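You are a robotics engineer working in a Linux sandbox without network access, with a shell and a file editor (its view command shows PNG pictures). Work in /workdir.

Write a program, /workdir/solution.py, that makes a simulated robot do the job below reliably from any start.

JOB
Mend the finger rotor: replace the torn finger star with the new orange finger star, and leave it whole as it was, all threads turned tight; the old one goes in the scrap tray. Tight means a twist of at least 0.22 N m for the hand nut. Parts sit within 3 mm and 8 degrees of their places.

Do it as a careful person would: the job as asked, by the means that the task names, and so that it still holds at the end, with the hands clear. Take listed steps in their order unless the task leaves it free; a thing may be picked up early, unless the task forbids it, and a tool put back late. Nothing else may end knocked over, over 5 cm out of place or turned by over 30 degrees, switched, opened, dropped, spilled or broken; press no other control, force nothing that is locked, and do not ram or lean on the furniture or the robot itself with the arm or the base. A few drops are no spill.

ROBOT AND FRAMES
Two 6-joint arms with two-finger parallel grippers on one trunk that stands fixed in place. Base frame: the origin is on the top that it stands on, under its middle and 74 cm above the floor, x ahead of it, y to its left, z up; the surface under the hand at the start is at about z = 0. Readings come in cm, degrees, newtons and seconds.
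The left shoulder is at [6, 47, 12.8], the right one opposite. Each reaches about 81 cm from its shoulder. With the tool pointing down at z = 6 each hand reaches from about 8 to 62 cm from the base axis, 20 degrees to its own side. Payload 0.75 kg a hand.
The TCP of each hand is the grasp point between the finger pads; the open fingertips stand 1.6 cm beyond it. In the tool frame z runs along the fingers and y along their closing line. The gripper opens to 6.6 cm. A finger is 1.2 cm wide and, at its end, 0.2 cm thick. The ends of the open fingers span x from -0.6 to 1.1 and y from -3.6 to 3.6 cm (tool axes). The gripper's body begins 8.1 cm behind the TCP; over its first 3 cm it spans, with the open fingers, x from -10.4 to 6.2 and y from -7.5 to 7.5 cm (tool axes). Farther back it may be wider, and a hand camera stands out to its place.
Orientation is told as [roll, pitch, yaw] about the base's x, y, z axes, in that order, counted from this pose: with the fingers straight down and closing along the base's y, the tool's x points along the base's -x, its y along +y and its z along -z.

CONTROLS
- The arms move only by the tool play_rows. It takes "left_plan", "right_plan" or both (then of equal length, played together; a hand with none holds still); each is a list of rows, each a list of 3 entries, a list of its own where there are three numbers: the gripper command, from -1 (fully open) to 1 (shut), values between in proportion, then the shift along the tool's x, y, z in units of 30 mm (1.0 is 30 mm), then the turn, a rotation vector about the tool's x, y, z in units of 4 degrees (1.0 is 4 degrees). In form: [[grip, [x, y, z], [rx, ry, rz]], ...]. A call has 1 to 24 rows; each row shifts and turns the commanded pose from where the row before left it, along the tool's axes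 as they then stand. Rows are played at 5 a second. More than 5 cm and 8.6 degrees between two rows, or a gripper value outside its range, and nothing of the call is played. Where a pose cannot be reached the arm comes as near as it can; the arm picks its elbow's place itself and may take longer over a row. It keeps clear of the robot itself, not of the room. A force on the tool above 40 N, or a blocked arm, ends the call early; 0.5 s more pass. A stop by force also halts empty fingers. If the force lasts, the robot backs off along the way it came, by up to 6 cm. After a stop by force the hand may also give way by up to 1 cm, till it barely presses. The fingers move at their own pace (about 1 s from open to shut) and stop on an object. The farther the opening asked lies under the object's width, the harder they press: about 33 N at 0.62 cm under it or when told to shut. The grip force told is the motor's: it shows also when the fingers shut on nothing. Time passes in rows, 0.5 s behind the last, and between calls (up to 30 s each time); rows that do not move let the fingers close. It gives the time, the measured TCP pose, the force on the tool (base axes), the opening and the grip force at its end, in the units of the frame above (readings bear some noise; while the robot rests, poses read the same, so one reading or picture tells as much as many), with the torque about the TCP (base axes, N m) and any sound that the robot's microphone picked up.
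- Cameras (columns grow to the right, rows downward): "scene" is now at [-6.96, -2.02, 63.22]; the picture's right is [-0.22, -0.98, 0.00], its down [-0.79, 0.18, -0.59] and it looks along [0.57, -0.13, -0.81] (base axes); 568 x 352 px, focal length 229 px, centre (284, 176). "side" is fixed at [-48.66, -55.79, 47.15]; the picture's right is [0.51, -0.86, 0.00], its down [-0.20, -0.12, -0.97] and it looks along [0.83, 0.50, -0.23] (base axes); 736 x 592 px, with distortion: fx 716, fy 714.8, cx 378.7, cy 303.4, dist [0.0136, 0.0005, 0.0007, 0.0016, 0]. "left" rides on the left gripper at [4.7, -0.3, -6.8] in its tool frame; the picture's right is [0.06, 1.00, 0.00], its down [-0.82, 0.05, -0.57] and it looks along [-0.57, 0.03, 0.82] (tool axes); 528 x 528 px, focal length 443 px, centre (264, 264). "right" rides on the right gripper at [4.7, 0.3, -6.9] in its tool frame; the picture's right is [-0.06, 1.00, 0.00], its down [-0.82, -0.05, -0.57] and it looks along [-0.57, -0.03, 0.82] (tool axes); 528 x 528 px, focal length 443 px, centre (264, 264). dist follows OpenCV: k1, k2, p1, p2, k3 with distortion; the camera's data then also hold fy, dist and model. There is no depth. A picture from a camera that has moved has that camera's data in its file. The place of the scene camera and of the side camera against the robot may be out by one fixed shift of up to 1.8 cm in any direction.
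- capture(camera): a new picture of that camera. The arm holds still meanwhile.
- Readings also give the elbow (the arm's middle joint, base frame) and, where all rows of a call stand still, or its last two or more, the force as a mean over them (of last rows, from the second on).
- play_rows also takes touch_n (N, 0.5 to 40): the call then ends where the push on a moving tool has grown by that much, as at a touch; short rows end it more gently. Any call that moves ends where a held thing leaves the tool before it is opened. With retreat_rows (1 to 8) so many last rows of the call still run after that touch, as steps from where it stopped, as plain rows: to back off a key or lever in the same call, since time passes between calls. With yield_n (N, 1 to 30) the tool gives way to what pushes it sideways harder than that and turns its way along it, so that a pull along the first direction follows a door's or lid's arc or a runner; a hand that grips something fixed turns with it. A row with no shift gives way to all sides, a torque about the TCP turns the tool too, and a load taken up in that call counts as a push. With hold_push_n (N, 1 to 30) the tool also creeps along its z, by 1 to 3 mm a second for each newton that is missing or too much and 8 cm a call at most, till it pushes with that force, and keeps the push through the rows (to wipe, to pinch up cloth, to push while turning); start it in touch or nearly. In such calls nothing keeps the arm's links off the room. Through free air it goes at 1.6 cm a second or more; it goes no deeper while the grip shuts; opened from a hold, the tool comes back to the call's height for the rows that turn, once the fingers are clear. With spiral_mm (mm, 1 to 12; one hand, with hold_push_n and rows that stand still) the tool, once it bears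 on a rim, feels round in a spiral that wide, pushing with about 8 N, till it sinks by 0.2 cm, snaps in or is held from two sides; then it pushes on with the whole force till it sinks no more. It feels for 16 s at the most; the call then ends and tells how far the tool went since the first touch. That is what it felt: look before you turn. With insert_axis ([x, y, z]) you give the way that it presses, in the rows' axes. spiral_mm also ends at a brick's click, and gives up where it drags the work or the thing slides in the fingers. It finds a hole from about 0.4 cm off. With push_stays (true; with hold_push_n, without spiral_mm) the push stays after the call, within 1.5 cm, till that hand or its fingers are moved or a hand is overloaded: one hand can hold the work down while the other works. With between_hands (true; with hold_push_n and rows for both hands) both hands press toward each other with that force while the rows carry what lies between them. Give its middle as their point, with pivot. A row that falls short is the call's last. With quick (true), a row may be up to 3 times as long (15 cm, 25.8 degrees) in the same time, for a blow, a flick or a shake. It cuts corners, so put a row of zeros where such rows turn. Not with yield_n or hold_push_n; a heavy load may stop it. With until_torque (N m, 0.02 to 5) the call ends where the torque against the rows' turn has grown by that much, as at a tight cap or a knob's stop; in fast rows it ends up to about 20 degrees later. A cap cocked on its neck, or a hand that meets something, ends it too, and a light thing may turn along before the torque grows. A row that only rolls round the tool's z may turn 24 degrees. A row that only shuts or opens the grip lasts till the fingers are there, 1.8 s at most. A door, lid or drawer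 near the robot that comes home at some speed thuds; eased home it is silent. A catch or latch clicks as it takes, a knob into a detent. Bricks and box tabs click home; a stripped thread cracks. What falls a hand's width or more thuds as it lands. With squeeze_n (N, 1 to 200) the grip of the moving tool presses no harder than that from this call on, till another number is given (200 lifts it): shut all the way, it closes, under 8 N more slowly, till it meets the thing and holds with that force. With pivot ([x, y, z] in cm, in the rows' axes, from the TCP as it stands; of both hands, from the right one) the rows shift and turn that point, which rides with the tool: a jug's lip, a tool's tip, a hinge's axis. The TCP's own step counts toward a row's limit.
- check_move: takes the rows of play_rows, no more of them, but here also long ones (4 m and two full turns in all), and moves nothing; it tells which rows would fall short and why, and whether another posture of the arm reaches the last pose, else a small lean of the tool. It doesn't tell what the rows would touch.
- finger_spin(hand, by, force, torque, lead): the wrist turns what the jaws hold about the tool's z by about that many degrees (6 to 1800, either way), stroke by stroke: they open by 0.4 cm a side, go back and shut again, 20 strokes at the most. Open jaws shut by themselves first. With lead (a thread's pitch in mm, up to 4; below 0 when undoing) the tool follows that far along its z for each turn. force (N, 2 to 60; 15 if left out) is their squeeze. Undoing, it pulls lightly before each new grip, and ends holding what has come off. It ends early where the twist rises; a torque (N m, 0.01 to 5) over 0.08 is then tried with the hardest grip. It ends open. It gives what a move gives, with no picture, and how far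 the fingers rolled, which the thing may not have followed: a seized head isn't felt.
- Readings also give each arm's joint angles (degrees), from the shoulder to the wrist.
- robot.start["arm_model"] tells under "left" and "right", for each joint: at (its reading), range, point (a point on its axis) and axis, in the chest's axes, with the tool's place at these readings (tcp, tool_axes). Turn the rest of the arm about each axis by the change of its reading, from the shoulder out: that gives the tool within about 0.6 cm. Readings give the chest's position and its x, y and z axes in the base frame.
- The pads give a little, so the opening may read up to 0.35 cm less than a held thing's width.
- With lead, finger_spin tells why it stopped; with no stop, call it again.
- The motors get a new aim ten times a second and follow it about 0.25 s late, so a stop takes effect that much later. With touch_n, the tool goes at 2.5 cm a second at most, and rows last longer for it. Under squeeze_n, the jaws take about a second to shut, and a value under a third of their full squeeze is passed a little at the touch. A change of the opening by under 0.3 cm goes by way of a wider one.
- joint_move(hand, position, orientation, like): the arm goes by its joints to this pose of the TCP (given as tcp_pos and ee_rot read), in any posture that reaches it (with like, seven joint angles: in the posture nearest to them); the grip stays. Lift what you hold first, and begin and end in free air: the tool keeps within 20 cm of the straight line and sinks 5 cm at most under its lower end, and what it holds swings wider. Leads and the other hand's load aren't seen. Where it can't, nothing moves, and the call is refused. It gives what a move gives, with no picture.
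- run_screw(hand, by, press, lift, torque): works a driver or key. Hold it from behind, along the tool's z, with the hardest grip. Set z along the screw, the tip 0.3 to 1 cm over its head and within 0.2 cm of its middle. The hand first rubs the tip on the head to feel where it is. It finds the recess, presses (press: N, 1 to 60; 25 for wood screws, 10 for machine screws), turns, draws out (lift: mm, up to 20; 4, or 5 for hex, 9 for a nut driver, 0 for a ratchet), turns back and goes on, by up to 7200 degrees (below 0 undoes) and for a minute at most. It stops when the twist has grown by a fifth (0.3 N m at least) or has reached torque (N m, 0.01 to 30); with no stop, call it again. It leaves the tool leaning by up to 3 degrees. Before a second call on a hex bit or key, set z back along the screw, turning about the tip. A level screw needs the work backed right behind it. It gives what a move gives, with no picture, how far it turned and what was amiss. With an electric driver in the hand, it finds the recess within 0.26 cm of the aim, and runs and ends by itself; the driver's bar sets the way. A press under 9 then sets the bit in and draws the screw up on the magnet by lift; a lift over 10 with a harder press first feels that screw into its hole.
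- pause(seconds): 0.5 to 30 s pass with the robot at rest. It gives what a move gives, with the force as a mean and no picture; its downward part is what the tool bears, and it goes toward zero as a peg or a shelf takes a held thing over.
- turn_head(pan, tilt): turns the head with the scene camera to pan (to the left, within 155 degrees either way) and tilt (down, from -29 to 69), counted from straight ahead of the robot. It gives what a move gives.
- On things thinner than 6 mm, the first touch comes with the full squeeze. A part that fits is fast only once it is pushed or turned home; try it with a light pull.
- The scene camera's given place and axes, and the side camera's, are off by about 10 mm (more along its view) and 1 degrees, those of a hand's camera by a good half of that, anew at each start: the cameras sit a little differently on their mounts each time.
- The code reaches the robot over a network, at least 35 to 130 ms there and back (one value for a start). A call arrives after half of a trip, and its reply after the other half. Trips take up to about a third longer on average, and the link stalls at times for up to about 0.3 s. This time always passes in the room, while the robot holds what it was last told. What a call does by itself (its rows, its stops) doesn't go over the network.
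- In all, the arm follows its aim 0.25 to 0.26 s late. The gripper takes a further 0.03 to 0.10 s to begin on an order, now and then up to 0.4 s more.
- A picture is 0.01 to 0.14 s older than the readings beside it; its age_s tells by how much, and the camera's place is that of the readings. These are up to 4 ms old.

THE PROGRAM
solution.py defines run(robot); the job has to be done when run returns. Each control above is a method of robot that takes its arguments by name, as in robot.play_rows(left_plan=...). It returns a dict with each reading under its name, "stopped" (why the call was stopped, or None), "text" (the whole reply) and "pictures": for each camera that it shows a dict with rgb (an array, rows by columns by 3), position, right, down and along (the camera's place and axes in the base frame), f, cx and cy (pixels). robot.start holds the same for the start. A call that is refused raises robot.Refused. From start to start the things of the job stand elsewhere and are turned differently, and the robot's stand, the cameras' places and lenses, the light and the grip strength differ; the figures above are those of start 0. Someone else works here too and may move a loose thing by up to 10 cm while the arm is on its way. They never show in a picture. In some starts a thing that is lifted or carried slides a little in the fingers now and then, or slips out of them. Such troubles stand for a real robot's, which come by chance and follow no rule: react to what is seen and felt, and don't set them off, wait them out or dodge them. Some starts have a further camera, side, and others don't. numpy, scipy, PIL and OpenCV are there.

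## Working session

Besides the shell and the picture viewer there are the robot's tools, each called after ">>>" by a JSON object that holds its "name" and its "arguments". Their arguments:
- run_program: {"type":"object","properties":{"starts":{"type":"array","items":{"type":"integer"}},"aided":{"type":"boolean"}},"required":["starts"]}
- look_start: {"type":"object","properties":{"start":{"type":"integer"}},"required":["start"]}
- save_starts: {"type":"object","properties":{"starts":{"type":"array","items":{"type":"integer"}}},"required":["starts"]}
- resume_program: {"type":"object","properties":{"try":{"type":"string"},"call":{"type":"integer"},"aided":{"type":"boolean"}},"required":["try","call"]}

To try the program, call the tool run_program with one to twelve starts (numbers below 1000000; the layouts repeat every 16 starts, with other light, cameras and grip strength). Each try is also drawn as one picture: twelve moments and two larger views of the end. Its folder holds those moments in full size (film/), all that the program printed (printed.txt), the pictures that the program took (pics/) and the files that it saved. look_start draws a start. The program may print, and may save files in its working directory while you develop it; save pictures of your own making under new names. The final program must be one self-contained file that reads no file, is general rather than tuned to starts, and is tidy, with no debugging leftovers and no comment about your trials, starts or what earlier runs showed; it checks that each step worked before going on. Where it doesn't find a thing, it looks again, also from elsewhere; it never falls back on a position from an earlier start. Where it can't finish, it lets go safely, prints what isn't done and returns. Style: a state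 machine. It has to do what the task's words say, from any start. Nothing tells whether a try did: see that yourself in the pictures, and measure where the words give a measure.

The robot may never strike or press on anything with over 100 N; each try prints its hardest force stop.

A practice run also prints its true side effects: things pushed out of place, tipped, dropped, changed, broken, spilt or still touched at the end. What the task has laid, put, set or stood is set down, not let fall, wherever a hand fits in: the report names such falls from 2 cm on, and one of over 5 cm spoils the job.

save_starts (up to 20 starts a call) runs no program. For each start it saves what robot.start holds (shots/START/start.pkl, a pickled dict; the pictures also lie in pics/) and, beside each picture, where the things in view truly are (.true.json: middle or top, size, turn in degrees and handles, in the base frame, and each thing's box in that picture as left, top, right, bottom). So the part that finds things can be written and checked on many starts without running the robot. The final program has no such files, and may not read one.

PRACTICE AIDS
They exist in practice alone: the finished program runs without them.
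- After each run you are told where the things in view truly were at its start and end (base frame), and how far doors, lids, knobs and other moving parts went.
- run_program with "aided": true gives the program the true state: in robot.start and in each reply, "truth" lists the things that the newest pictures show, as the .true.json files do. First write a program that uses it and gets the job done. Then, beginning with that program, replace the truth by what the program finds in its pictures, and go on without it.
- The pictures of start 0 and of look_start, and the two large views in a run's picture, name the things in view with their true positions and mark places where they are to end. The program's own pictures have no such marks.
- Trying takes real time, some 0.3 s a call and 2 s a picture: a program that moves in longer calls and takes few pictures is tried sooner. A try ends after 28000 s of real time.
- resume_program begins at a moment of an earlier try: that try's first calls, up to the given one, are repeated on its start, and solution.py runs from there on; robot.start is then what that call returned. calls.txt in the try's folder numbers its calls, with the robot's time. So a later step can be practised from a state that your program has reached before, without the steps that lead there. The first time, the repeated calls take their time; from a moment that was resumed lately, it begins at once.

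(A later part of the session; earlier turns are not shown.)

```bash
cd /workdir; ls; wc -l src/*.py dev/*.py; cat dev/build.sh; ls runs | tail -30
```

```text
__pycache__
dev
pics
runs
shots
solution.py
src
start0
v
   107 src/p1_geom.py
   207 src/p2_shapes.py
   192 src/p3_vision.py
   116 src/p3b_find.py
   303 src/p4_arm.py
   222 src/p5_bench.py
   502 src/p6_job.py
    33 dev/base.py
    52 dev/bundle.py
    22 dev/common.py
     8 dev/e1.py
    22 dev/e2.py
    32 dev/e3.py
    37 dev/e4.py
    24 dev/e5.py
    39 dev/e6.py
    43 dev/harness.py
    29 dev/kin.py
    16 dev/lib.py
    15 dev/mont.py
    27 dev/replay.py
    16 dev/t1.py
    12 dev/t10.py
    36 dev/t11.py
    13 dev/t12.py
    18 dev/t13.py
     7 dev/t14.py
    10 dev/t2.py
    18 dev/t3.py
    20 dev/t4.py
    29 dev/t5.py
    59 dev/t6.py
    27 dev/t7.py
    16 dev/t8.py
    23 dev/t9.py
   194 dev/vis0.py
  2546 total
#!/bin/bash
# dev/build.sh [run call]  : development build, optionally replaying an earlier run
cd /workdir; (cat src/p*.py; [ -n "$1" ] && echo "REPLAY=('$1',$2)"; cat dev/harness.py) > solution.py; python3 -m py_compile solution.py
004_start1
004_start12
004_start3
004_start7
005_start0
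005_start1
005_start12
005_start3
006_start0
006_start3
007_start0
008_start0
009_start0
009_start3
010_start0
010_start3
011_start0
012_start0
013_start0
013_start1
013_start10
013_start11
013_start2
013_start3
013_start4
013_start5
013_start6
013_start7
013_start8
013_start9
```

```bash
cd /workdir; cat src/p0*.py src/p1_geom.py src/p2_shapes.py src/p3_vision.py
```

```text
"""Mend the finger rotor: swap its torn finger star for the new orange one.

Lengths are in cm; angles are in radians unless a name or call says degrees.
Poses are 4 x 4 matrices in the base frame. A part's own frame has its origin
in the middle of its underside, z up its bore and x toward a corner of its hub.
"""
import functools
import itertools
from collections import namedtuple

import cv2
import numpy as np
from scipy.optimize import least_squares
from scipy.spatial.transform import Rotation

# ---------------------------------------------------------------- geometry

DEG = np.pi / 180
UP = np.array([0.0, 0.0, 1.0])
TOOL_DOWN = np.diag([-1.0, 1.0, -1.0])


def pose(p=(0, 0, 0), R=None):
    T = np.eye(4)
    T[:3, 3] = p
    if R is not None:
        T[:3, :3] = R
    return T


def inv(T):
    return pose(-T[:3, :3].T @ T[:3, 3], T[:3, :3].T)


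def apply(T, X):
    return np.asarray(X, float) @ T[:3, :3].T + T[:3, 3]


def unit(v):
    return v / np.maximum(np.linalg.norm(v, axis=-1, keepdims=True), 1e-9)


def turn(rotvec):
    return Rotation.from_rotvec(rotvec).as_matrix()


def upright(p, yaw=0.0):
    return pose(p, turn(yaw * UP))


def tool_down(p, yaw, lean=np.zeros(3)):
    """A tool that points down but for the rotation vector lean, its camera looking along the heading yaw."""
    return pose(p, turn(lean) @ turn(yaw * UP) @ TOOL_DOWN)


def lean_of(T):
    """The rotation vector by which a pose's z leans from the vertical, be it up or down."""
    axis = np.cross(UP, T[:3, 2]) * np.sign(T[2, 2])
    return unit(axis) * np.arccos(min(abs(T[2, 2]), 1))


def yaw_of(T):
    level = turn(-lean_of(T)) @ T[:3, 1]
    return np.arctan2(-level[0], level[1])


def tilt_of(T):
    return np.arccos(np.clip(T[2, 2], -1, 1))


def shifted(T, d):
    return pose(d) @ T


def at_height(T, z):
    return shifted(T, (0, 0, z - T[2, 3]))


def twist(x, pivot=np.zeros(3)):
    """The motion that shifts the pivot by x[:3] and turns about it by x[3:]."""
    R = turn(x[3:])
    return pose(pivot + x[:3] - R @ pivot, R)


def difference(A, B):
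    """Shift and rotation vector that take pose B to pose A."""
    return np.r_[A[:3, 3] - B[:3, 3], Rotation.from_matrix(A[:3, :3] @ B[:3, :3].T).as_rotvec()]


def spread(flat, height, tilt_deg, yaw_deg):
    """Standard deviations for the six freedoms of a pose."""
    return np.array([flat, flat, height, tilt_deg * DEG, tilt_deg * DEG, yaw_deg * DEG])


def wrap(angle, period=2 * np.pi):
    return (angle + period / 2) % period - period / 2


def heading(angle):
    return np.array([np.cos(angle), np.sin(angle), 0.0])


def apart(A, B):
    """Distance between two poses, seen from above."""
    return np.linalg.norm(A[:2, 3] - B[:2, 3])


# ------------------------------------------------------------------ shapes
# A shape tells its outline as seen from an eye (points, their tangents, the way
# out of the body, the tint inside) and which points it hides from that eye.

ANY, GREEN, WARM, BLUE, RED, DARK, PALE = range(7)


def hexagon(across_flats):
    return circle(across_flats / np.sqrt(3), 6)


def circle(radius, n=48, lobe=0.0):
    a = np.arange(n) * 2 * np.pi / n
    return (radius + lobe * np.cos(6 * a))[:, None] * np.c_[np.cos(a), np.sin(a)]


def rectangle(a, b):
    return np.array([[a, b], [-a, b], [-a, -b], [a, -b]]) / 2


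def behind_solid(normals, offsets, eye, points):
    """Whether the sight lines to the points pass through a convex solid."""
    along = (points - eye) @ normals.T
    along[np.abs(along) < 1e-9] = 1e-9
    t = (offsets - normals @ eye) / along
    enter = np.where(along < 0, t, 0).max(1).clip(min=0)
    return enter < np.where(along > 0, t, 1).min(1).clip(max=1)


class Outline:
    """Collects outline samples."""

    def __init__(self):
        self.rows = []

    def add(self, points, tangent, out, tint):
        self.rows.append((points, np.broadcast_to(tangent, points.shape),
                          np.broadcast_to(out, points.shape), np.full(len(points), tint)))

    def arrays(self):
        return [np.concatenate(column) for column in zip(*self.rows)]


class Rod:
    """One tapered finger of a star."""
    ROOT, TIP, HEIGHT = 1.8, 7.5, 0.625

    def __init__(self, angle, tint, length=TIP):
        self.way, self.tint, self.length = heading(angle), tint, length

    def spine(self, r):
        return self.HEIGHT * UP + np.multiply.outer(r, self.way)

    def radius(self, r):
        return np.interp(r, [self.ROOT, self.TIP], [0.532, 0.364])

    def edges(self, eye):
        found = Outline()
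        r = np.arange(self.ROOT + 0.6, self.length - 0.3, 0.31)
        end = self.spine(self.length)
        side = unit(np.cross(self.way, end - eye))
        for s in (side, -side):
            found.add(self.spine(r) + np.outer(self.radius(r), s), self.way, s, self.tint)
        if self.length == self.TIP:
            sight = unit(end - eye)
            out = unit(self.way - (self.way @ sight) * sight)
            across = np.cross(self.way, side)
            across *= np.sign(across @ out)
            tip = max(end + 0.285 * across, end - 0.2 * self.way + 0.364 * across, key=lambda p: p @ out)
            found.add(np.tile(tip, (3, 1)), side, out, self.tint)
        return found.arrays()

    def hides(self, eye, points):
        sight, origin = unit(points - eye), eye - self.HEIGHT * UP
        b = sight @ self.way
        r = (origin @ self.way - b * (sight @ origin)) / np.maximum(1 - b * b, 1e-6)
        r = r.clip(self.ROOT, self.length - 0.2)
        nearest = self.spine(r) - eye
        t = (nearest * sight).sum(1)
        gap = np.linalg.norm(nearest - t[:, None] * sight, axis=1)
        return (gap < self.radius(r) + 0.1) & (t < np.linalg.norm(points - eye, axis=1) - 0.1)


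class Prism:
    """A polygon drawn out along z; one of many corners counts as round."""

    def __init__(self, corners, low, high, tint, bore=None, crease=False, centre=(0, 0)):
        self.corners, self.low, self.high = corners + centre, low, high
        self.tint, self.bore, self.crease = tint, bore, crease
        hull = corners if len(corners) <= 8 else circle(np.linalg.norm(corners, axis=1).mean(), 16)
        normals = self.normals(hull)
        self.planes = np.vstack([self.lifted(normals, 0), UP, -UP])
        self.offsets = np.r_[(normals * (hull + centre)).sum(1), high, -low] - 0.02

    @staticmethod
    def normals(corners):
        side = np.roll(corners, -1, 0) - corners
        return unit(np.c_[side[:, 1], -side[:, 0]])

    @staticmethod
    def lifted(flat, z):
        return np.c_[flat, np.full(len(flat), z)]

    @classmethod
    def rim(cls, corners):
        """Samples round a polygon, with their outward normals."""
        normals = cls.normals(corners)
        if len(corners) > 8:
            return corners, unit(normals + np.roll(normals, 1, 0))
        side = np.roll(corners, -1, 0) - corners
        counts = np.clip(np.linalg.norm(side, axis=1) / 0.3, 2, 20).astype(int)
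        k = np.repeat(np.arange(len(corners)), counts)
        u = np.concatenate([np.linspace(0.15, 0.85, n) for n in counts])
        return corners[k] + u[:, None] * side[k], normals[k]

    def edges(self, eye):
        found = Outline()

        def add_rim(p, n, z, rise, tint):
            found.add(self.lifted(p, z), np.cross(UP, self.lifted(n, 0)), self.lifted(n, rise), tint)

        p, n = self.rim(self.corners)
        front = ((eye[:2] - p) * n).sum(1) > 0
        for z, rise in ((self.high, 1), (self.low, -1)):
            face_seen = (eye[2] - z) * rise > 0
            add_rim(p[front != face_seen], n[front != face_seen], z, rise, self.tint)
            if face_seen and self.crease:
                add_rim(p[front], n[front], z, 0, ANY)
            if face_seen and self.bore is not None:
                add_rim(*self.rim(self.bore), z, 0, ANY)
        facing = ((eye[:2] - self.corners) * self.normals(self.corners)).sum(1) > 0
        heights = np.linspace(self.low + 0.2, self.high - 0.2, max(2, int((self.high - self.low) / 0.4)))
        for corner in self.corners[facing != np.roll(facing, 1)]:
            found.add(np.c_[np.tile(corner, (len(heights), 1)), heights], UP,
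                      np.r_[corner - self.corners.mean(0), 0], self.tint)
        return found.arrays()

    def hides(self, eye, points):
        return behind_solid(self.planes, self.offsets, eye, points)


class Jaw:
    """One wedge-shaped finger of a gripper, in the tool frame."""
    TIP, FAR, NEAR, THICK = 1.6, -0.2, 0.794, 0.174
    FAR_SLOPE, NEAR_SLOPE, INNER_SLOPE, OUTER_SLOPE = 0.361, 0.197, 0.1, 0.448

    def __init__(self, side, opening):
        self.side, self.half = side, opening / 2 - 0.005

    def edges(self, eye):
        s, found = self.side, Outline()
        far = np.array([self.FAR, s * self.half, self.TIP])
        outer = np.array([self.NEAR, s * (self.half + self.THICK), self.TIP])
        for start, run, out, n in (
                (far, np.array([self.NEAR - self.FAR, 0, 0]), [0, -s, 1.0], 12),
                (far, 5 * np.array([-self.FAR_SLOPE, s * self.INNER_SLOPE, -1]), [-1.0, -s, 0], 25),
                (outer, 2.5 * np.array([self.NEAR_SLOPE, s * self.OUTER_SLOPE, -1]), [1.0, s, 0], 25)):
            found.add(start + np.outer(np.linspace(0.1, 0.9, n), run), unit(run), out, DARK)
        return found.arrays()

    def hides(self, eye, points):
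        s = self.side
        normals = np.array([[0, 0, 1], [-1, 0, self.FAR_SLOPE], [1, 0, self.NEAR_SLOPE],
                            [0, -s, -self.INNER_SLOPE], [0, s, self.OUTER_SLOPE]])
        offsets = normals[:, 2] * self.TIP + [0, -self.FAR, self.NEAR, -self.half, self.half + self.THICK]
        return behind_solid(normals, offsets + 0.08, eye, points)


def jaws(opening):
    return [Jaw(-1, opening), Jaw(1, opening)]


def star(tint, first_deg, length=Rod.TIP):
    fingers = [Rod((first_deg + 60 * k) * DEG, tint, length) for k in range(6)]
    return [Prism(hexagon(3.6), 0, 2.4, tint, hexagon(1.79))] + fingers


# height, radius: its size; width: between the jaws; pinch: height of the fingertips on it;
# hexed: whether it has six sides to be gripped by
Kind = namedtuple("Kind", "shapes tint height radius width pinch hexed")
KINDS = {
    "hand nut": Kind([Prism(circle(1.98, 72, 0.132), 0.69, 2.19, DARK, circle(0.63, 16)),
                      Prism(circle(1.28, 24), 0, 0.69, ANY)], DARK, 2.3, 2.1, 3.75, 0.95, True),
    "pressure ring": Kind([Prism(circle(2.4), 0, 1.0, ANY, circle(1.035, 24), crease=True)],
                          PALE, 1.0, 2.4, 4.8, 0.3, False),
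    "green star": Kind(star(GREEN, 0), GREEN, 2.4, 7.5, 3.6, 1.3, True),
    "spacer": Kind([Prism(circle(1.91), 0, 1.6, PALE, circle(1.03, 24))], PALE, 1.6, 1.9, 3.8, 0.6, False),
    "torn star": Kind(star(WARM, 30), WARM, 2.4, 7.5, 3.6, 1.4, True),
    "new star": Kind(star(WARM, 30), WARM, 2.4, 7.5, 3.6, 1.4, True),
}

# The height of each part's underside on the rotor.
SEATS = {"torn star": 11.0, "new star": 11.0, "spacer": 13.4, "green star": 15.0,
         "pressure ring": 17.4, "hand nut": 18.4}
THREAD_TOP, SHAFT_TOP, PITCH = 19.5, 19.8, 0.175
SHAFT = [Prism(hexagon(1.7), 11.0, 17.9, ANY), Prism(circle(0.6, 16), 17.9, SHAFT_TOP, ANY)]
TRAY_SIDE, TRAY_RIM, TRAY_FLOOR = 20.0, 3.5, 0.4
TRAY = [Prism(rectangle(TRAY_SIDE, TRAY_SIDE), 0.3, TRAY_RIM, RED)]

PLATE = [Prism(rectangle(9.9, 13.84), 0, 1.18, BLUE)] + [
    Prism(hexagon(1.18), 1.18, 1.75, ANY, centre=(x, y)) for x in (-3.6, 3.6) for y in (-5.5, 5.5)]
ROTOR_FOOT = [(PLATE, pose())] + [(KINDS[name].shapes, pose((0, 0, z))) for name, z in (
    ("new star", 3.0), ("spacer", 5.4), ("green star", 7.0), ("spacer", 9.4))]


def rotor_model(stack):
    return ROTOR_FOOT + [(KINDS[name].shapes, pose((0, 0, SEATS[name]))) for name in stack]
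# ------------------------------------------------------------------ vision
# An item is a list of shapes with a pose; a model is a list of items.

Fit = namedtuple("Fit", "pose quality count covariance")


class Picture:
    """A white-balanced picture with a tint for each pixel, and the camera's pose."""

    def __init__(self, shot, camera=None):
        self.f, self.centre = shot["f"], np.array([shot["cx"], shot["cy"]]) - 0.5
        self.camera = self.told_pose(shot) if camera is None else camera
        rgb = shot["rgb"].astype(np.float32)
        some = rgb[::4, ::4].reshape(-1, 3)
        top = some.max(1)
        grey = some[(top > 50) & (top < 245) & (top - some.min(1) < 0.25 * top)]
        white = np.median(grey, 0) if len(grey) > 100 else np.float32(140)
        self.rgb = cv2.GaussianBlur(rgb / white, (0, 0), 0.7)
        self.hue, saturation, value = cv2.split(cv2.cvtColor(self.rgb, cv2.COLOR_RGB2HSV))
        chroma = saturation * value
        vivid = (saturation > 0.4) & (chroma >= 0.12)
        self.tint = np.zeros(value.shape, np.uint8)
        self.tint[(saturation < 0.3) & (value >= 0.5)] = PALE
        self.tint[(value < 0.5) & (chroma < 0.12)] = DARK
        for tint, low, high in ((RED, -1, 11), (WARM, 11, 42), (GREEN, 95, 165), (BLUE, 190, 240), (RED, 345, 361)):
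            self.tint[vivid & (self.hue >= low) & (self.hue < high)] = tint
        self.size = np.array(value.shape[::-1])

    @staticmethod
    def told_pose(shot):
        axes = np.array([shot["right"], shot["down"], shot["along"]]).T
        return pose(shot["position"], Rotation.from_matrix(axes).as_matrix())

    @property
    def eye(self):
        return self.camera[:3, 3]

    def project(self, points):
        local = apply(inv(self.camera), points)
        return local[..., :2] / np.maximum(local[..., 2:], 0.5) * self.f + self.centre

    def ground(self, pixels, z):
        """Where the sight lines through the pixels meet the height z."""
        flat = (np.asarray(pixels, float) - self.centre) / self.f
        sight = np.concatenate([flat, np.ones_like(flat[..., :1])], -1) @ self.camera[:3, :3].T
        return self.eye + sight * ((z - self.eye[2]) / np.minimum(sight[..., 2:], -1e-3))

    def within(self, pixels, margin=0):
        return ((pixels >= margin) & (pixels <= self.size - 1 - margin)).all(-1)

    def lookup(self, image, pixels):
        """An image's values at the pixels, zero outside."""
        at = np.rint(pixels).clip(0, self.size - 1).astype(int)
        return image[at[..., 1], at[..., 0]] * self.within(pixels)

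    def mask(self, tint, blur):
        return cv2.GaussianBlur((self.tint == tint).astype(np.float32), (0, 0), blur)

    def directions(self, points, tangents, outs):
        """Pixels of outline samples, with their unit tangents and outward normals."""
        pixels = self.project(points)
        tangent = unit(self.project(points + 0.01 * tangents) - pixels)
        normal = np.c_[tangent[:, 1], -tangent[:, 0]]
        normal *= np.sign(((self.project(points + 0.01 * outs) - pixels) * normal).sum(1))[:, None]
        return pixels, tangent, normal

    def nearest_edges(self, pixels, tangent, normal, tints, reach):
        """For each sample the offset of the likeliest edge along its normal, and a weight."""
        steps = np.arange(-reach - 3, reach + 4.0)
        grid = (pixels[:, None] + steps[:, None] * normal[:, None]).astype(np.float32)
        aside = tangent[:, None].astype(np.float32)
        profile = sum(cv2.remap(self.rgb, grid + k * aside, None, cv2.INTER_LINEAR,
                                borderMode=cv2.BORDER_REPLICATE) for k in (-1, 0, 1)) / 3
        seen = cv2.remap(self.tint, grid, None, cv2.INTER_NEAREST, borderMode=cv2.BORDER_REPLICATE)
        slope = np.linalg.norm(profile[:, 2:] - profile[:, :-2], axis=2)
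        before, here, after = slope[:, 1:-3], slope[:, 2:-2], slope[:, 3:-1]
        wanted = tints[:, None]
        suits = np.where(wanted == ANY, 0.6, (seen[:, :-6] == wanted) * np.where(seen[:, 6:] == wanted, 0.25, 1))
        score = ((here >= before) & (here >= after) & (here > 0.04)) * suits * np.minimum(here, 0.35)
        score *= np.exp(-0.5 * (steps[3:-3] / reach) ** 2)
        best = np.arange(len(pixels)), score.argmax(1)
        a, b, c = before[best], here[best], after[best]
        offset = steps[best[1] + 3] + (0.5 * (a - c) / np.minimum(a - 2 * b + c, -1e-6)).clip(-1, 1)
        return offset, np.clip(score[best] / 0.2, 0, 1)


def placed(model, T):
    return [(shapes, T @ where) for shapes, where in model]


def hidden(model, eye, points):
    covered = np.zeros(len(points), bool)
    for shapes, T in model:
        local_eye, local = apply(inv(T), eye), apply(inv(T), points)
        for shape in shapes:
            covered |= shape.hides(local_eye, local)
    return covered


def outline(model, eye, blockers=()):
    """The outline samples of a model that neither it nor the blockers hide."""
    singles = [([shape], T) for shapes, T in model for shape in shapes]
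    found, owners = Outline(), []
    for k, ((shape,), T) in enumerate(singles):
        points, tangents, outs, tints = shape.edges(apply(inv(T), eye))
        found.rows.append((apply(T, points), tangents @ T[:3, :3].T, outs @ T[:3, :3].T, tints))
        owners += [k] * len(points)
    columns, owners = found.arrays(), np.array(owners)
    covered = hidden(blockers, eye, columns[0])
    for k, single in enumerate(singles):
        covered |= hidden([single], eye, columns[0]) & (owners != k)
    return [column[~covered] for column in columns]


def fit(picture, model, T, sigma, reaches=(8, 5, 3, 2, 2), blockers=(), height=0.0):
    """Refine the model's pose T on the picture's edges.

    sigma says how far the pose may be off, about the point so high on the model's axis.
    The quality is the share of the visible outline that lies on edges.
    """
    pivot, prior, x = apply(T, height * UP), np.diag(1 / np.square(sigma)), np.zeros(6)
    for reach in reaches:
        points, tangents, outs, tints = outline(placed(model, twist(x, pivot) @ T), picture.eye, blockers)
        pixels, tangent, normal = picture.directions(points, tangents, outs)
        local = apply(inv(picture.camera), points)
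        keep = picture.within(pixels, 4) & (local[:, 2] > 2)
        if keep.sum() < 10:
            return Fit(T, 0.0, 0, np.linalg.inv(prior))
        points, local, normal = points[keep], local[keep], normal[keep]
        offset, weight = picture.nearest_edges(pixels[keep], tangent[keep], normal, tints[keep], reach)
        pull = np.c_[normal, -(normal * local[:, :2]).sum(1) / local[:, 2]] * picture.f / local[:, 2:]
        pull = pull @ picture.camera[:3, :3].T
        J, step = np.c_[pull, np.cross(points - pivot - x[:3], pull)], np.zeros(6)
        for scale in (reach, reach / 2, max(0.6, reach / 4), max(0.6, reach / 4)):
            w = weight / (1 + ((offset - J @ step) / scale) ** 2) ** 2 / 1.5 ** 2
            information = J.T @ (J * w[:, None]) + prior
            step = np.linalg.solve(information, J.T @ (w * offset) - prior @ x)
        x = np.r_[x[:3] + step[:3], Rotation.from_matrix(turn(step[3:]) @ turn(x[3:])).as_rotvec()]
    good = (weight > 0.1) & (np.abs(offset - J @ step) < 1.2)
    return Fit(twist(x, pivot) @ T, good.mean(), int(good.sum()), np.linalg.inv(information))


def grid(*axes):
    return np.stack(np.meshgrid(*axes, indexing="ij"), -1).reshape(-1, len(axes))


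def span(half, step):
    return np.arange(-half, half + step / 2, step)


def colour_probes(model):
    """Points in the coloured bodies of a model, with their tints."""
    points, tints = [], []
    for shapes, T in model:
        for shape in shapes:
            if isinstance(shape, Rod):
                inside = shape.spine(np.linspace(2.5, shape.length - 0.2, 7))
            elif shape.tint == BLUE:
                inside = shape.lifted(0.93 * shape.rim(shape.corners)[0][::2], shape.high)
            else:
                continue
            points.append(apply(T, inside))
            tints += [shape.tint] * len(inside)
    return np.vstack(points), np.array(tints)


def sweep(picture, model, T, shifts, yaws, blur):
    """The shift and turn of the model that puts most of it on its colours, with that share."""
    points, tints = colour_probes(model)
    masks = {tint: picture.mask(tint, blur) for tint in set(tints)}
    best = (-1.0, T)
    for yaw in yaws:
        turned = T @ upright((0, 0, 0), yaw)
        pixels = picture.project(apply(turned, points) + shifts[:, None])
        score = sum(picture.lookup(mask, pixels[:, tints == tint]).sum(1) for tint, mask in masks.items())
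        if score.max() / len(points) > best[0]:
            best = (score.max() / len(points), shifted(turned, shifts[score.argmax()]))
    return best


def fit_mount(shot, told_mount, opening):
    """Where a hand camera truly sits in its tool frame, judged by the jaws in its picture."""
    picture, model = Picture(shot, told_mount), [(jaws(opening), pose())]
    points, tangents, outs, _ = outline(model, picture.eye)
    normal = picture.directions(points, tangents, outs)[2]
    shifts = grid(span(1.6, 0.1), span(1.6, 0.1), span(2.25, 0.25)) @ told_mount[:3, :3].T
    pixels, dark = picture.project(points[::2] + shifts[:, None]), picture.mask(DARK, 3)
    inner, outer = pixels - 5 * normal[::2], pixels + 5 * normal[::2]
    score = ((picture.lookup(dark, inner) - picture.lookup(dark, outer)) * picture.within(outer)).sum(1)
    return fit(picture, model, pose(shifts[score.argmax()]), spread(1, 1, 1, 1), (12, 8, 5, 3, 2, 2))

cat: 'src/p0*.py': No such file or directory
```

```bash
cd /workdir; cat src/p3b_find.py src/p4_arm.py
```

```text
# ------------------------------------------------------------------ finders
# They redraw a picture as seen from above and slide a pattern over it.

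CELL = 0.2
PLAN_X, PLAN_Y = np.arange(-12, 68, CELL), np.arange(-64, 64, CELL)


def plan_view(picture, image, z):
    """The image laid on the height z; its rows run along x and its columns along y."""
    points = grid(PLAN_X, PLAN_Y, [z])
    pixels = picture.project(points)
    seen = picture.within(pixels) & ((points - picture.eye) @ picture.camera[:3, 2] > 1)
    shape = len(PLAN_X), len(PLAN_Y)
    view = cv2.remap(image, pixels.astype(np.float32).reshape(*shape, 2), None, cv2.INTER_LINEAR,
                     borderMode=cv2.BORDER_REPLICATE)
    return view, seen.reshape(shape)


def pattern_plane(radius):
    """The cells round a pattern's middle, as complex numbers."""
    steps = np.arange(-round(radius / CELL), round(radius / CELL) + 1) * CELL
    return steps[:, None] + 1j * steps


def slide(view, pattern):
    return cv2.filter2D(view.astype(np.float32), -1, pattern.astype(np.float32), borderType=cv2.BORDER_CONSTANT)


def balanced(inside, outside):
    return inside / inside.sum() - outside / outside.sum()


def peaks(scores, yaws, count):
    """The best places in score maps that stand for the yaws, as (score, pose)."""
    best, which, found = np.max(scores, 0), np.argmax(scores, 0), []
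    for _ in range(count):
        i, j = np.unravel_index(best.argmax(), best.shape)
        found.append((best[i, j], upright((PLAN_X[i], PLAN_Y[j], 0), yaws[which[i, j]])))
        cv2.circle(best, (int(j), int(i)), int(3 / CELL), -9, -1)
    return found


def star_places(picture, kind, count):
    view, seen = plan_view(picture, picture.mask(kind.tint, 0.6), Rod.HEIGHT)
    plane, first = pattern_plane(9), np.angle(complex(*kind.shapes[1].way[:2]))
    r, yaws, scores = np.abs(plane), np.arange(15) * 4 * DEG, []
    for yaw in yaws:
        aside = r * np.abs(np.sin(wrap(np.angle(plane) - yaw - first, 60 * DEG)))
        scores.append(slide(view * seen, balanced((aside < 0.45) & (r < 7.4), (aside > 1) & (r > 3.5) & (r < 9))))
    return peaks(scores, yaws, count)


def disc_places(picture, kind, count):
    body = kind.shapes[0]
    grey = cv2.GaussianBlur(picture.rgb.mean(2), (0, 0), 0.6)
    view, seen = plan_view(picture, grey, body.high)
    along_x, along_y = np.gradient(cv2.GaussianBlur(view, (0, 0), 0.7))
    slope = (along_x + 1j * along_y) * seen
    field = slope ** 2 / (np.abs(slope) ** 2 + 0.012 ** 2)
    plane = pattern_plane(3.4)
    r, outer, bore = np.abs(plane), *(np.linalg.norm(rim, axis=1).mean() for rim in (body.corners, body.bore))
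    rims = np.exp(-((r - outer) / CELL) ** 2) + (kind.tint == PALE) * np.exp(-((r - bore) / CELL) ** 2)
    pattern = rims / rims.sum() * np.exp(2j * np.angle(plane))
    score = slide(field.real, pattern.real) + slide(field.imag, pattern.imag)
    face = (r > bore + 0.2) & (r < outer - 0.2)
    score *= slide(plan_view(picture, picture.mask(kind.tint, 0.6), body.high)[0] * seen, face / face.sum())
    return peaks([score], [0.0], count)


def likely_places(picture, name, count=4):
    """Where a part may lie on the table, best first."""
    kind = KINDS[name]
    is_star = len(kind.shapes) > 2
    found = (star_places if is_star else disc_places)(picture, kind, count)
    return [T for score, T in found if score > 0.25]


def find_tray(picture):
    """The scrap tray's pose, or None."""
    view, seen = plan_view(picture, picture.mask(RED, 0.6), TRAY_RIM / 2)
    plane, yaws, scores = pattern_plane(18), np.arange(-45, 45, 5) * DEG, []
    for yaw in yaws:
        turned = plane * np.exp(-1j * yaw)
        out = np.maximum(np.abs(turned.real), np.abs(turned.imag)) - TRAY_SIDE / 2
        scores.append(slide((view - 0.5) * seen, balanced((out < 0) & (out > -2.5), (out > 0) & (out < 2.5))))
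    (score, T), = peaks(scores, yaws, 1)
    if score < 0.4:
        return None
    return fit(picture, [(TRAY, pose())], T, spread(1.5, 0.05, 0.1, 6), (14, 8, 5, 3)).pose


def find_rotor(picture, stack):
    """The rotor's fit in a picture of the whole table, or None."""
    view, seen = plan_view(picture, picture.mask(BLUE, 0.6), 1.2)
    green = plan_view(picture, picture.mask(GREEN, 0.6), 7.6)[0] * seen
    r = np.abs(pattern_plane(14))
    score = slide(view * seen, balanced(r < 7, (r > 10) & (r < 14))) * slide(green, (r < 8) / (r < 8).sum())
    (_, T), = peaks([score], [0.0], 1)
    model = rotor_model(stack)
    _, T = sweep(picture, model, T, grid(span(5, 0.5), span(5, 0.5), [0]), np.arange(-90, 90, 5) * DEG, 1.5)
    _, T = sweep(picture, model, T, grid(span(1, 0.25), span(1, 0.25), span(3, 1)), span(4, 2) * DEG, 1)
    found = fit(picture, model, T, spread(1, 1.5, 1.5, 3), (3, 2, 2), height=8)
    return found if found.quality > 0.4 else None


def blots(picture, balls):
    """A mask of the balls (x, y, z, radius) in the picture."""
    mask = np.zeros(picture.tint.shape, np.uint8)
    depths = (balls[:, :3] - picture.eye) @ picture.camera[:3, 2]
    for pixel, depth, radius in zip(picture.project(balls[:, :3]), depths, balls[:, 3]):
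        if depth > radius:
            stretch = np.hypot(1, np.linalg.norm(pixel - picture.centre) / picture.f)
            cv2.circle(mask, tuple(int(c) for c in pixel), int(radius / depth * picture.f * min(stretch, 1.5)), 1, -1)
    return mask


# -------------------------------------------------------------------- arms

class Trouble(Exception):
    """A step did not work."""


class Chain:
    """The kinematics of one arm, as the robot's own model gives them."""

    def __init__(self, start, side):
        model = start["arm_model"][side]
        self.moving = [k for k, (low, high) in enumerate(model["range"]) if high > low]
        chest = pose(start["chest position"], Rotation.from_matrix(np.array(start["chest axes"]).T).as_matrix())
        self.rest = np.radians(model["at"])[self.moving]
        self.limits = np.radians(model["range"])[self.moving]
        self.points = apply(chest, model["point"])[self.moving]
        self.axes = unit(np.array(model["axis"])[self.moving]) @ chest[:3, :3].T
        self.tool = chest @ pose(model["tcp"], Rotation.from_matrix(np.array(model["tool_axes"]).T).as_matrix())
        self.shoulder = self.points[1]
        self.upper, self.fore, self.hand = (np.linalg.norm(b - a) for a, b in (
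            self.points[[1, 2]], self.points[[2, 4]], (self.points[4], self.tool[:3, 3])))
        self.rest_angles = self.planar(self.tool)

    def forward(self, q):
        """The tool's pose and the Jacobian at the joint angles q."""
        T, points, axes = np.eye(4), [], []
        for point, axis, R in zip(self.points, self.axes, turn(self.axes * (q - self.rest)[:, None])):
            points.append(apply(T, point))
            axes.append(T[:3, :3] @ axis)
            T = T @ pose(point - R @ point, R)
        T = T @ self.tool
        return T, np.c_[np.cross(axes, T[:3, 3] - np.array(points)), axes].T

    def planar(self, T):
        """Joint angles for a tool that points about down, each up to a constant; None out of reach."""
        upper, fore = self.upper, self.fore
        wrist = T[:3, 3] - self.hand * T[:3, 2] - self.shoulder
        reach = np.linalg.norm(wrist)
        if reach > upper + fore - 0.3 or np.hypot(*wrist[:2]) < 12:
            return None
        bearing = np.arctan2(wrist[1], wrist[0])
        bend = np.arccos((reach ** 2 - upper ** 2 - fore ** 2) / (2 * upper * fore))
        lean = np.arccos(wrist[2] / reach) - np.arctan2(fore * np.sin(bend), upper + fore * np.cos(bend))
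        pitch = np.arctan2(T[:3, 2] @ heading(bearing), T[2, 2]) % (2 * np.pi)
        return np.array([bearing * np.sign(self.axes[0, 2]), lean, bend, 0, pitch - lean - bend,
                         (yaw_of(T) - bearing) * np.sign(self.axes[5, 2])])

    def guess(self, T, margin=4 * DEG):
        """Joint angles near those of the pose; None where the arm cannot take it."""
        angles = self.planar(T)
        if angles is None:
            return None
        q = wrap(self.rest + angles - self.rest_angles)
        if abs(T[:3, 2] @ heading(self.bearing(T[:3, 3]) + np.pi / 2)) > 0.05:
            q = self.solve(T, q)
        return q if ((q > self.limits[:, 0] + margin) & (q < self.limits[:, 1] - margin)).all() else None

    def bearing(self, p):
        return np.arctan2(*(p - self.shoulder)[1::-1])

    def ceiling(self, T):
        """The greatest height to which the tool can be raised from the pose."""
        hand = self.hand * T[:3, 2]
        room = (self.upper + self.fore - 0.9) ** 2 - np.square((T[:3, 3] - hand - self.shoulder)[:2]).sum()
        return self.shoulder[2] + np.sqrt(room) + hand[2] if room > 0 else -np.inf

    def bones(self, T):
        """The shoulder, the elbow, the wrist and the TCP."""
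        wrist = T[:3, 3] - self.hand * T[:3, 2]
        way, reach = unit(wrist - self.shoulder), np.linalg.norm(wrist - self.shoulder)
        along = min((reach ** 2 + self.upper ** 2 - self.fore ** 2) / (2 * reach), self.upper)
        elbow = self.shoulder + along * way + np.sqrt(self.upper ** 2 - along ** 2) * unit(UP - way[2] * way)
        return np.array([self.shoulder, elbow, wrist, T[:3, 3]])

    def solve(self, T, q):
        for _ in range(20):
            now, J = self.forward(q)
            error = difference(T, now)
            if np.abs(error).max() < 1e-4:
                break
            step = np.linalg.solve(J.T @ J + 1e-6 * np.eye(6), J.T @ error)
            q = q + step * min(1, 0.3 / np.abs(step).max())
        return q


class Arm:
    """One arm, moved in true poses.

    The joints' zero errors and the camera's mount come from the calibration. Friction gives each
    joint a dead band; its aim within that band is tracked, and the slack is taken up ahead of a move.
    """
    DEAD_BAND = np.array([0.17, 1.1, 0.42, 0.2, 0.3, 0.33]) * DEG
    STIFFNESS = np.array([1.5, 1.6, 2.9, 0.25, 0.75, 0.12]) / DEG
    SAG = np.array([0, 1.2, 0.4, 0, 0, 0]) * DEG
    FULL_OPENING = 6.6

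    def __init__(self, robot, side):
        self.robot, self.side, self.chain = robot, side, Chain(robot.start, side)
        self.note(robot.start)
        self.zero_error, self.aim, self.grip = np.zeros(6), self.q, -1.0
        self.told_mount = inv(self.chain.forward(self.q)[0]) @ Picture.told_pose(robot.start["pictures"][side])
        self.mount = self.told_mount
        self.load, self.in_hand = None, None

    def note(self, reply):
        """Take in the readings of a reply."""
        side, self.reply = self.side, reply
        axes = Rotation.from_euler("xyz", reply[side + "_ee_rot"], degrees=True).as_matrix() @ TOOL_DOWN
        angles = np.radians(reply[side + "_joint angles"])[self.chain.moving]
        self.q = self.chain.solve(pose(reply[side + "_tcp_pos"], axes), angles)
        self.opening = reply[side + "_width"]
        self.force, self.torque = (np.array(reply[side + name]) for name in ("_ft_force", "_ft_torque"))

    def feel_aim(self):
        """Judge the joints' aims by the motors' torques, after the robot has stopped a call."""
        T, J = self.chain.forward(self.q)
        at_wrist = J[:3, :3] + np.cross(J[3:, :3].T, -self.chain.hand * T[:3, 2]).T
        torques = np.r_[self.force @ at_wrist / 100, self.torque @ J[3:, 3:]]
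        self.aim = self.q - torques / self.STIFFNESS

    def take_as_free(self):
        """An arm that touches nothing is within the dead bands of its aims."""
        self.aim = self.q + np.clip(self.aim - self.q, -self.DEAD_BAND, self.DEAD_BAND)

    @property
    def tool(self):
        return self.chain.forward(self.q + self.zero_error)[0]

    @property
    def carried(self):
        """The pose of the load."""
        return self.tool @ self.in_hand

    @property
    def jaws(self):
        return [(jaws(self.opening), self.tool)]

    @property
    def blockers(self):
        """What the hand and its load hide from the camera."""
        return self.jaws + ([(KINDS[self.load].shapes, self.carried)] if self.load else [])

    def reaches(self, T):
        return T[2, 3] <= self.chain.ceiling(T) and self.chain.guess(T) is not None

    def joints_for(self, T):
        q = self.chain.guess(T, margin=0)
        if q is None:
            raise Trouble(f"the {self.side} arm cannot reach {np.round(T[:3, 3], 1)}")
        return self.chain.solve(T, q) - self.zero_error

    def look(self):
        shot = self.robot.capture(camera=self.side)["pictures"][self.side]
        return Picture(shot, self.tool @ self.mount)

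    def still(self, rows):
        return [[self.grip, [0, 0, 0], [0, 0, 0]]] * rows

    def play(self, rows, **options):
        """Gives why the call was stopped, if so."""
        self.note(self.robot.play_rows(**{self.side + "_plan": rows}, **options))
        if self.reply["stopped"]:
            self.feel_aim()
        return self.reply["stopped"]

    def take_aims(self, aims, rest):
        """Give the joints these aims in turn, then stand still for some rows."""
        rows, commands = [], [self.chain.forward(aim - self.SAG)[0] for aim in [self.aim] + aims]
        for A, B in zip(commands, commands[1:]):
            step = difference(inv(A) @ B, pose())
            n = int(np.ceil(max(np.linalg.norm(step[:3]) / 4.9, np.linalg.norm(step[3:]) / (8.4 * DEG), 1e-6)))
            rows += [[self.grip, (step[:3] / 3 / n).tolist(), (step[3:] / (4 * DEG) / n).tolist()]] * n
        rows += self.still(rest)
        self.aim = aims[-1]
        for k in range(0, len(rows), 24):
            if self.play(rows[k:k + 24]):
                raise Trouble(f"the {self.side} arm was {self.reply['stopped']}")

    def drive(self, path):
        """Take the joints through a list of angles, one row each."""
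        aims, slack = [], self.aim - self.q
        for last, q in zip([self.q] + path, path):
            slack = np.clip(slack + (q - last) * self.DEAD_BAND / (0.02 * DEG), -self.DEAD_BAND, self.DEAD_BAND)
            aims.append(q + slack)
        self.take_aims(aims, rest=1)
        self.take_as_free()

    def move(self, T, step=3.5):
        """Go straight to the pose, by so much a row."""
        here, goal = self.tool, self.joints_for(T)
        distance = np.linalg.norm(T[:3, 3] - here[:3, 3])
        some = [self.chain.forward(self.q + (goal - self.q) * u)[0] for u in np.linspace(0, 1, 5)]
        swing = sum(np.linalg.norm(difference(A, B)[3:]) for A, B in zip(some, some[1:]))
        n = int(np.ceil(max(distance / step, swing / (7.2 * DEG), 1e-6)))
        path = []
        for u in np.arange(1, n + 1) / n:
            q = self.q + (goal - self.q) * u + self.zero_error
            on_line = pose(here[:3, 3] + (T[:3, 3] - here[:3, 3]) * u, self.chain.forward(q)[0][:3, :3])
            path.append(self.chain.solve(on_line, q) - self.zero_error)
        self.drive(path)

    def glide(self, poses):
        """Go through closely spaced poses, leaving out those that a row can span."""
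        kept = [self.tool]
        for T, following in zip(poses, poses[1:]):
            step = difference(following, kept[-1])
            if np.linalg.norm(step[:3]) > 3.5 or np.linalg.norm(step[3:]) > 7.5 * DEG:
                kept.append(T)
        self.drive([self.joints_for(T) for T in kept[1:] + poses[-1:]])

    def settle(self, T, tolerance, ahead, tries=8):
        """Creep up on the pose until the point so far ahead of the TCP is within the tolerance.

        Joints that have little to do are left at rest, and the others make up for them.
        """
        target = T @ pose(ahead * UP)
        for _ in range(tries):
            now, J = self.chain.forward(self.q + self.zero_error)
            error = difference(target, now @ pose(ahead * UP)) / tolerance
            if np.abs(error).max() <= 1:
                return
            J[:3] += np.cross(J[3:].T, ahead * now[:3, 2]).T
            J /= tolerance[:, None]
            free, step = list(range(6)), np.linalg.solve(J, error)
            for joint in (1, 2, 5, 0, 3, 4):
                fewer = [k for k in free if k != joint]
                trial = np.zeros(6)
                trial[fewer] = np.linalg.lstsq(J[:, fewer], error, rcond=None)[0] if fewer else []
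                if np.abs(error - J @ trial).max() < 0.6:
                    free, step = fewer, trial
            self.drive([self.q + step])

    def bear(self, push):
        """Bear down with so many newtons (below zero: pull up), by the shoulder alone. Gives the rise."""
        height, slack = self.tool[2, 3], np.zeros(6)
        lever = -self.chain.forward(self.q)[1][2, 1] / 100
        slack[1] = np.sign(push) * self.DEAD_BAND[1] + push * lever / self.STIFFNESS[1]
        self.take_aims([self.q + slack], rest=2)
        return self.tool[2, 3] - height

    def ease_down(self, T):
        """Go down to the pose in short steps. Gives how far above it the hand is held up."""
        for _ in range(3):
            if self.tool[2, 3] - T[2, 3] < 0.1:
                break
            self.move(at_height(T, max(T[2, 3], self.tool[2, 3] - 0.6)), step=0.3)
        return self.tool[2, 3] - T[2, 3]

    def roll_room(self, way):
        """How far the hand can still turn that way, with its sign."""
        return self.chain.limits[5, int(way > 0)] - way * 12 * DEG - self.q[5]

    def roll(self, angle, step=24 * DEG, **options):
        """Turn the hand about its own axis, anticlockwise as seen from above. Gives why it stopped early, if so."""
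        n = int(np.ceil(abs(angle) / step))
        for k in range(0, n, 24):
            rows = [[self.grip, [0, 0, 0], [0, 0, float(-angle / n / (4 * DEG))]]] * min(24, n - k)
            self.aim = self.aim + np.eye(6)[5] * angle / n * len(rows)
            if self.play(rows, **options):
                break
        return self.reply["stopped"] if n else None

    def set_jaws(self, opening):
        self.grip = float(np.clip(1 - 2 * opening / self.FULL_OPENING, -1, 1))
        self.play(self.still(1))
        if opening:
            self.take_as_free()


class Calibration:
    """Joint zero errors, camera mounts and the rotor's pose, from pictures of the jaws and the rotor."""
    PRIOR = np.r_[np.array([1.2, 0.6, 0.6, 2.5, 2.0, 2.5]) * DEG, spread(0.7, 0.7, 0.4, 0.4)]

    def __init__(self, arms, rotor):
        self.arms, self.rough_rotor, self.rotor = arms, rotor, rotor
        self.x, self.sights = np.zeros(3 + 12 * len(arms)), []

    def unpack(self, x, arm):
        own = x[3 + 12 * self.arms.index(arm):][:12]
        rotor = self.rough_rotor @ upright((x[0], x[1], 0), x[2])
        return rotor, own[:6], arm.told_mount @ twist(own[6:])

    def add(self, arm, picture, found, height=None):
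        """Add a fit of the rotor (about the point so high on its axis), or of the jaws."""
        floor = spread(0.01, 0.01, 0.1, 0.1) if height is None else spread(0.03, 0.03, 0.08, 0.08)
        weight = np.linalg.inv(np.linalg.cholesky(found.covariance + np.diag(floor ** 2)))
        self.sights.append((arm, arm.q, inv(picture.camera) @ found.pose, height, weight))
        self.x = least_squares(self.misfit, self.x, loss="soft_l1", f_scale=3, max_nfev=12).x
        for each in self.arms:
            self.rotor, each.zero_error, each.mount = self.unpack(self.x, each)

    def misfit(self, x):
        rows = [x / np.r_[3, 3, 10 * DEG, np.tile(self.PRIOR, len(self.arms))]]
        for arm, q, seen, height, weight in self.sights:
            rotor, zero_error, mount = self.unpack(x, arm)
            if height is None:
                rows.append(weight @ difference(mount @ seen, pose()))
            else:
                camera, up = arm.chain.forward(q + zero_error)[0] @ mount, pose(height * UP)
                rows.append(weight @ difference(camera @ seen @ up, rotor @ up))
        return np.concatenate(rows)
```

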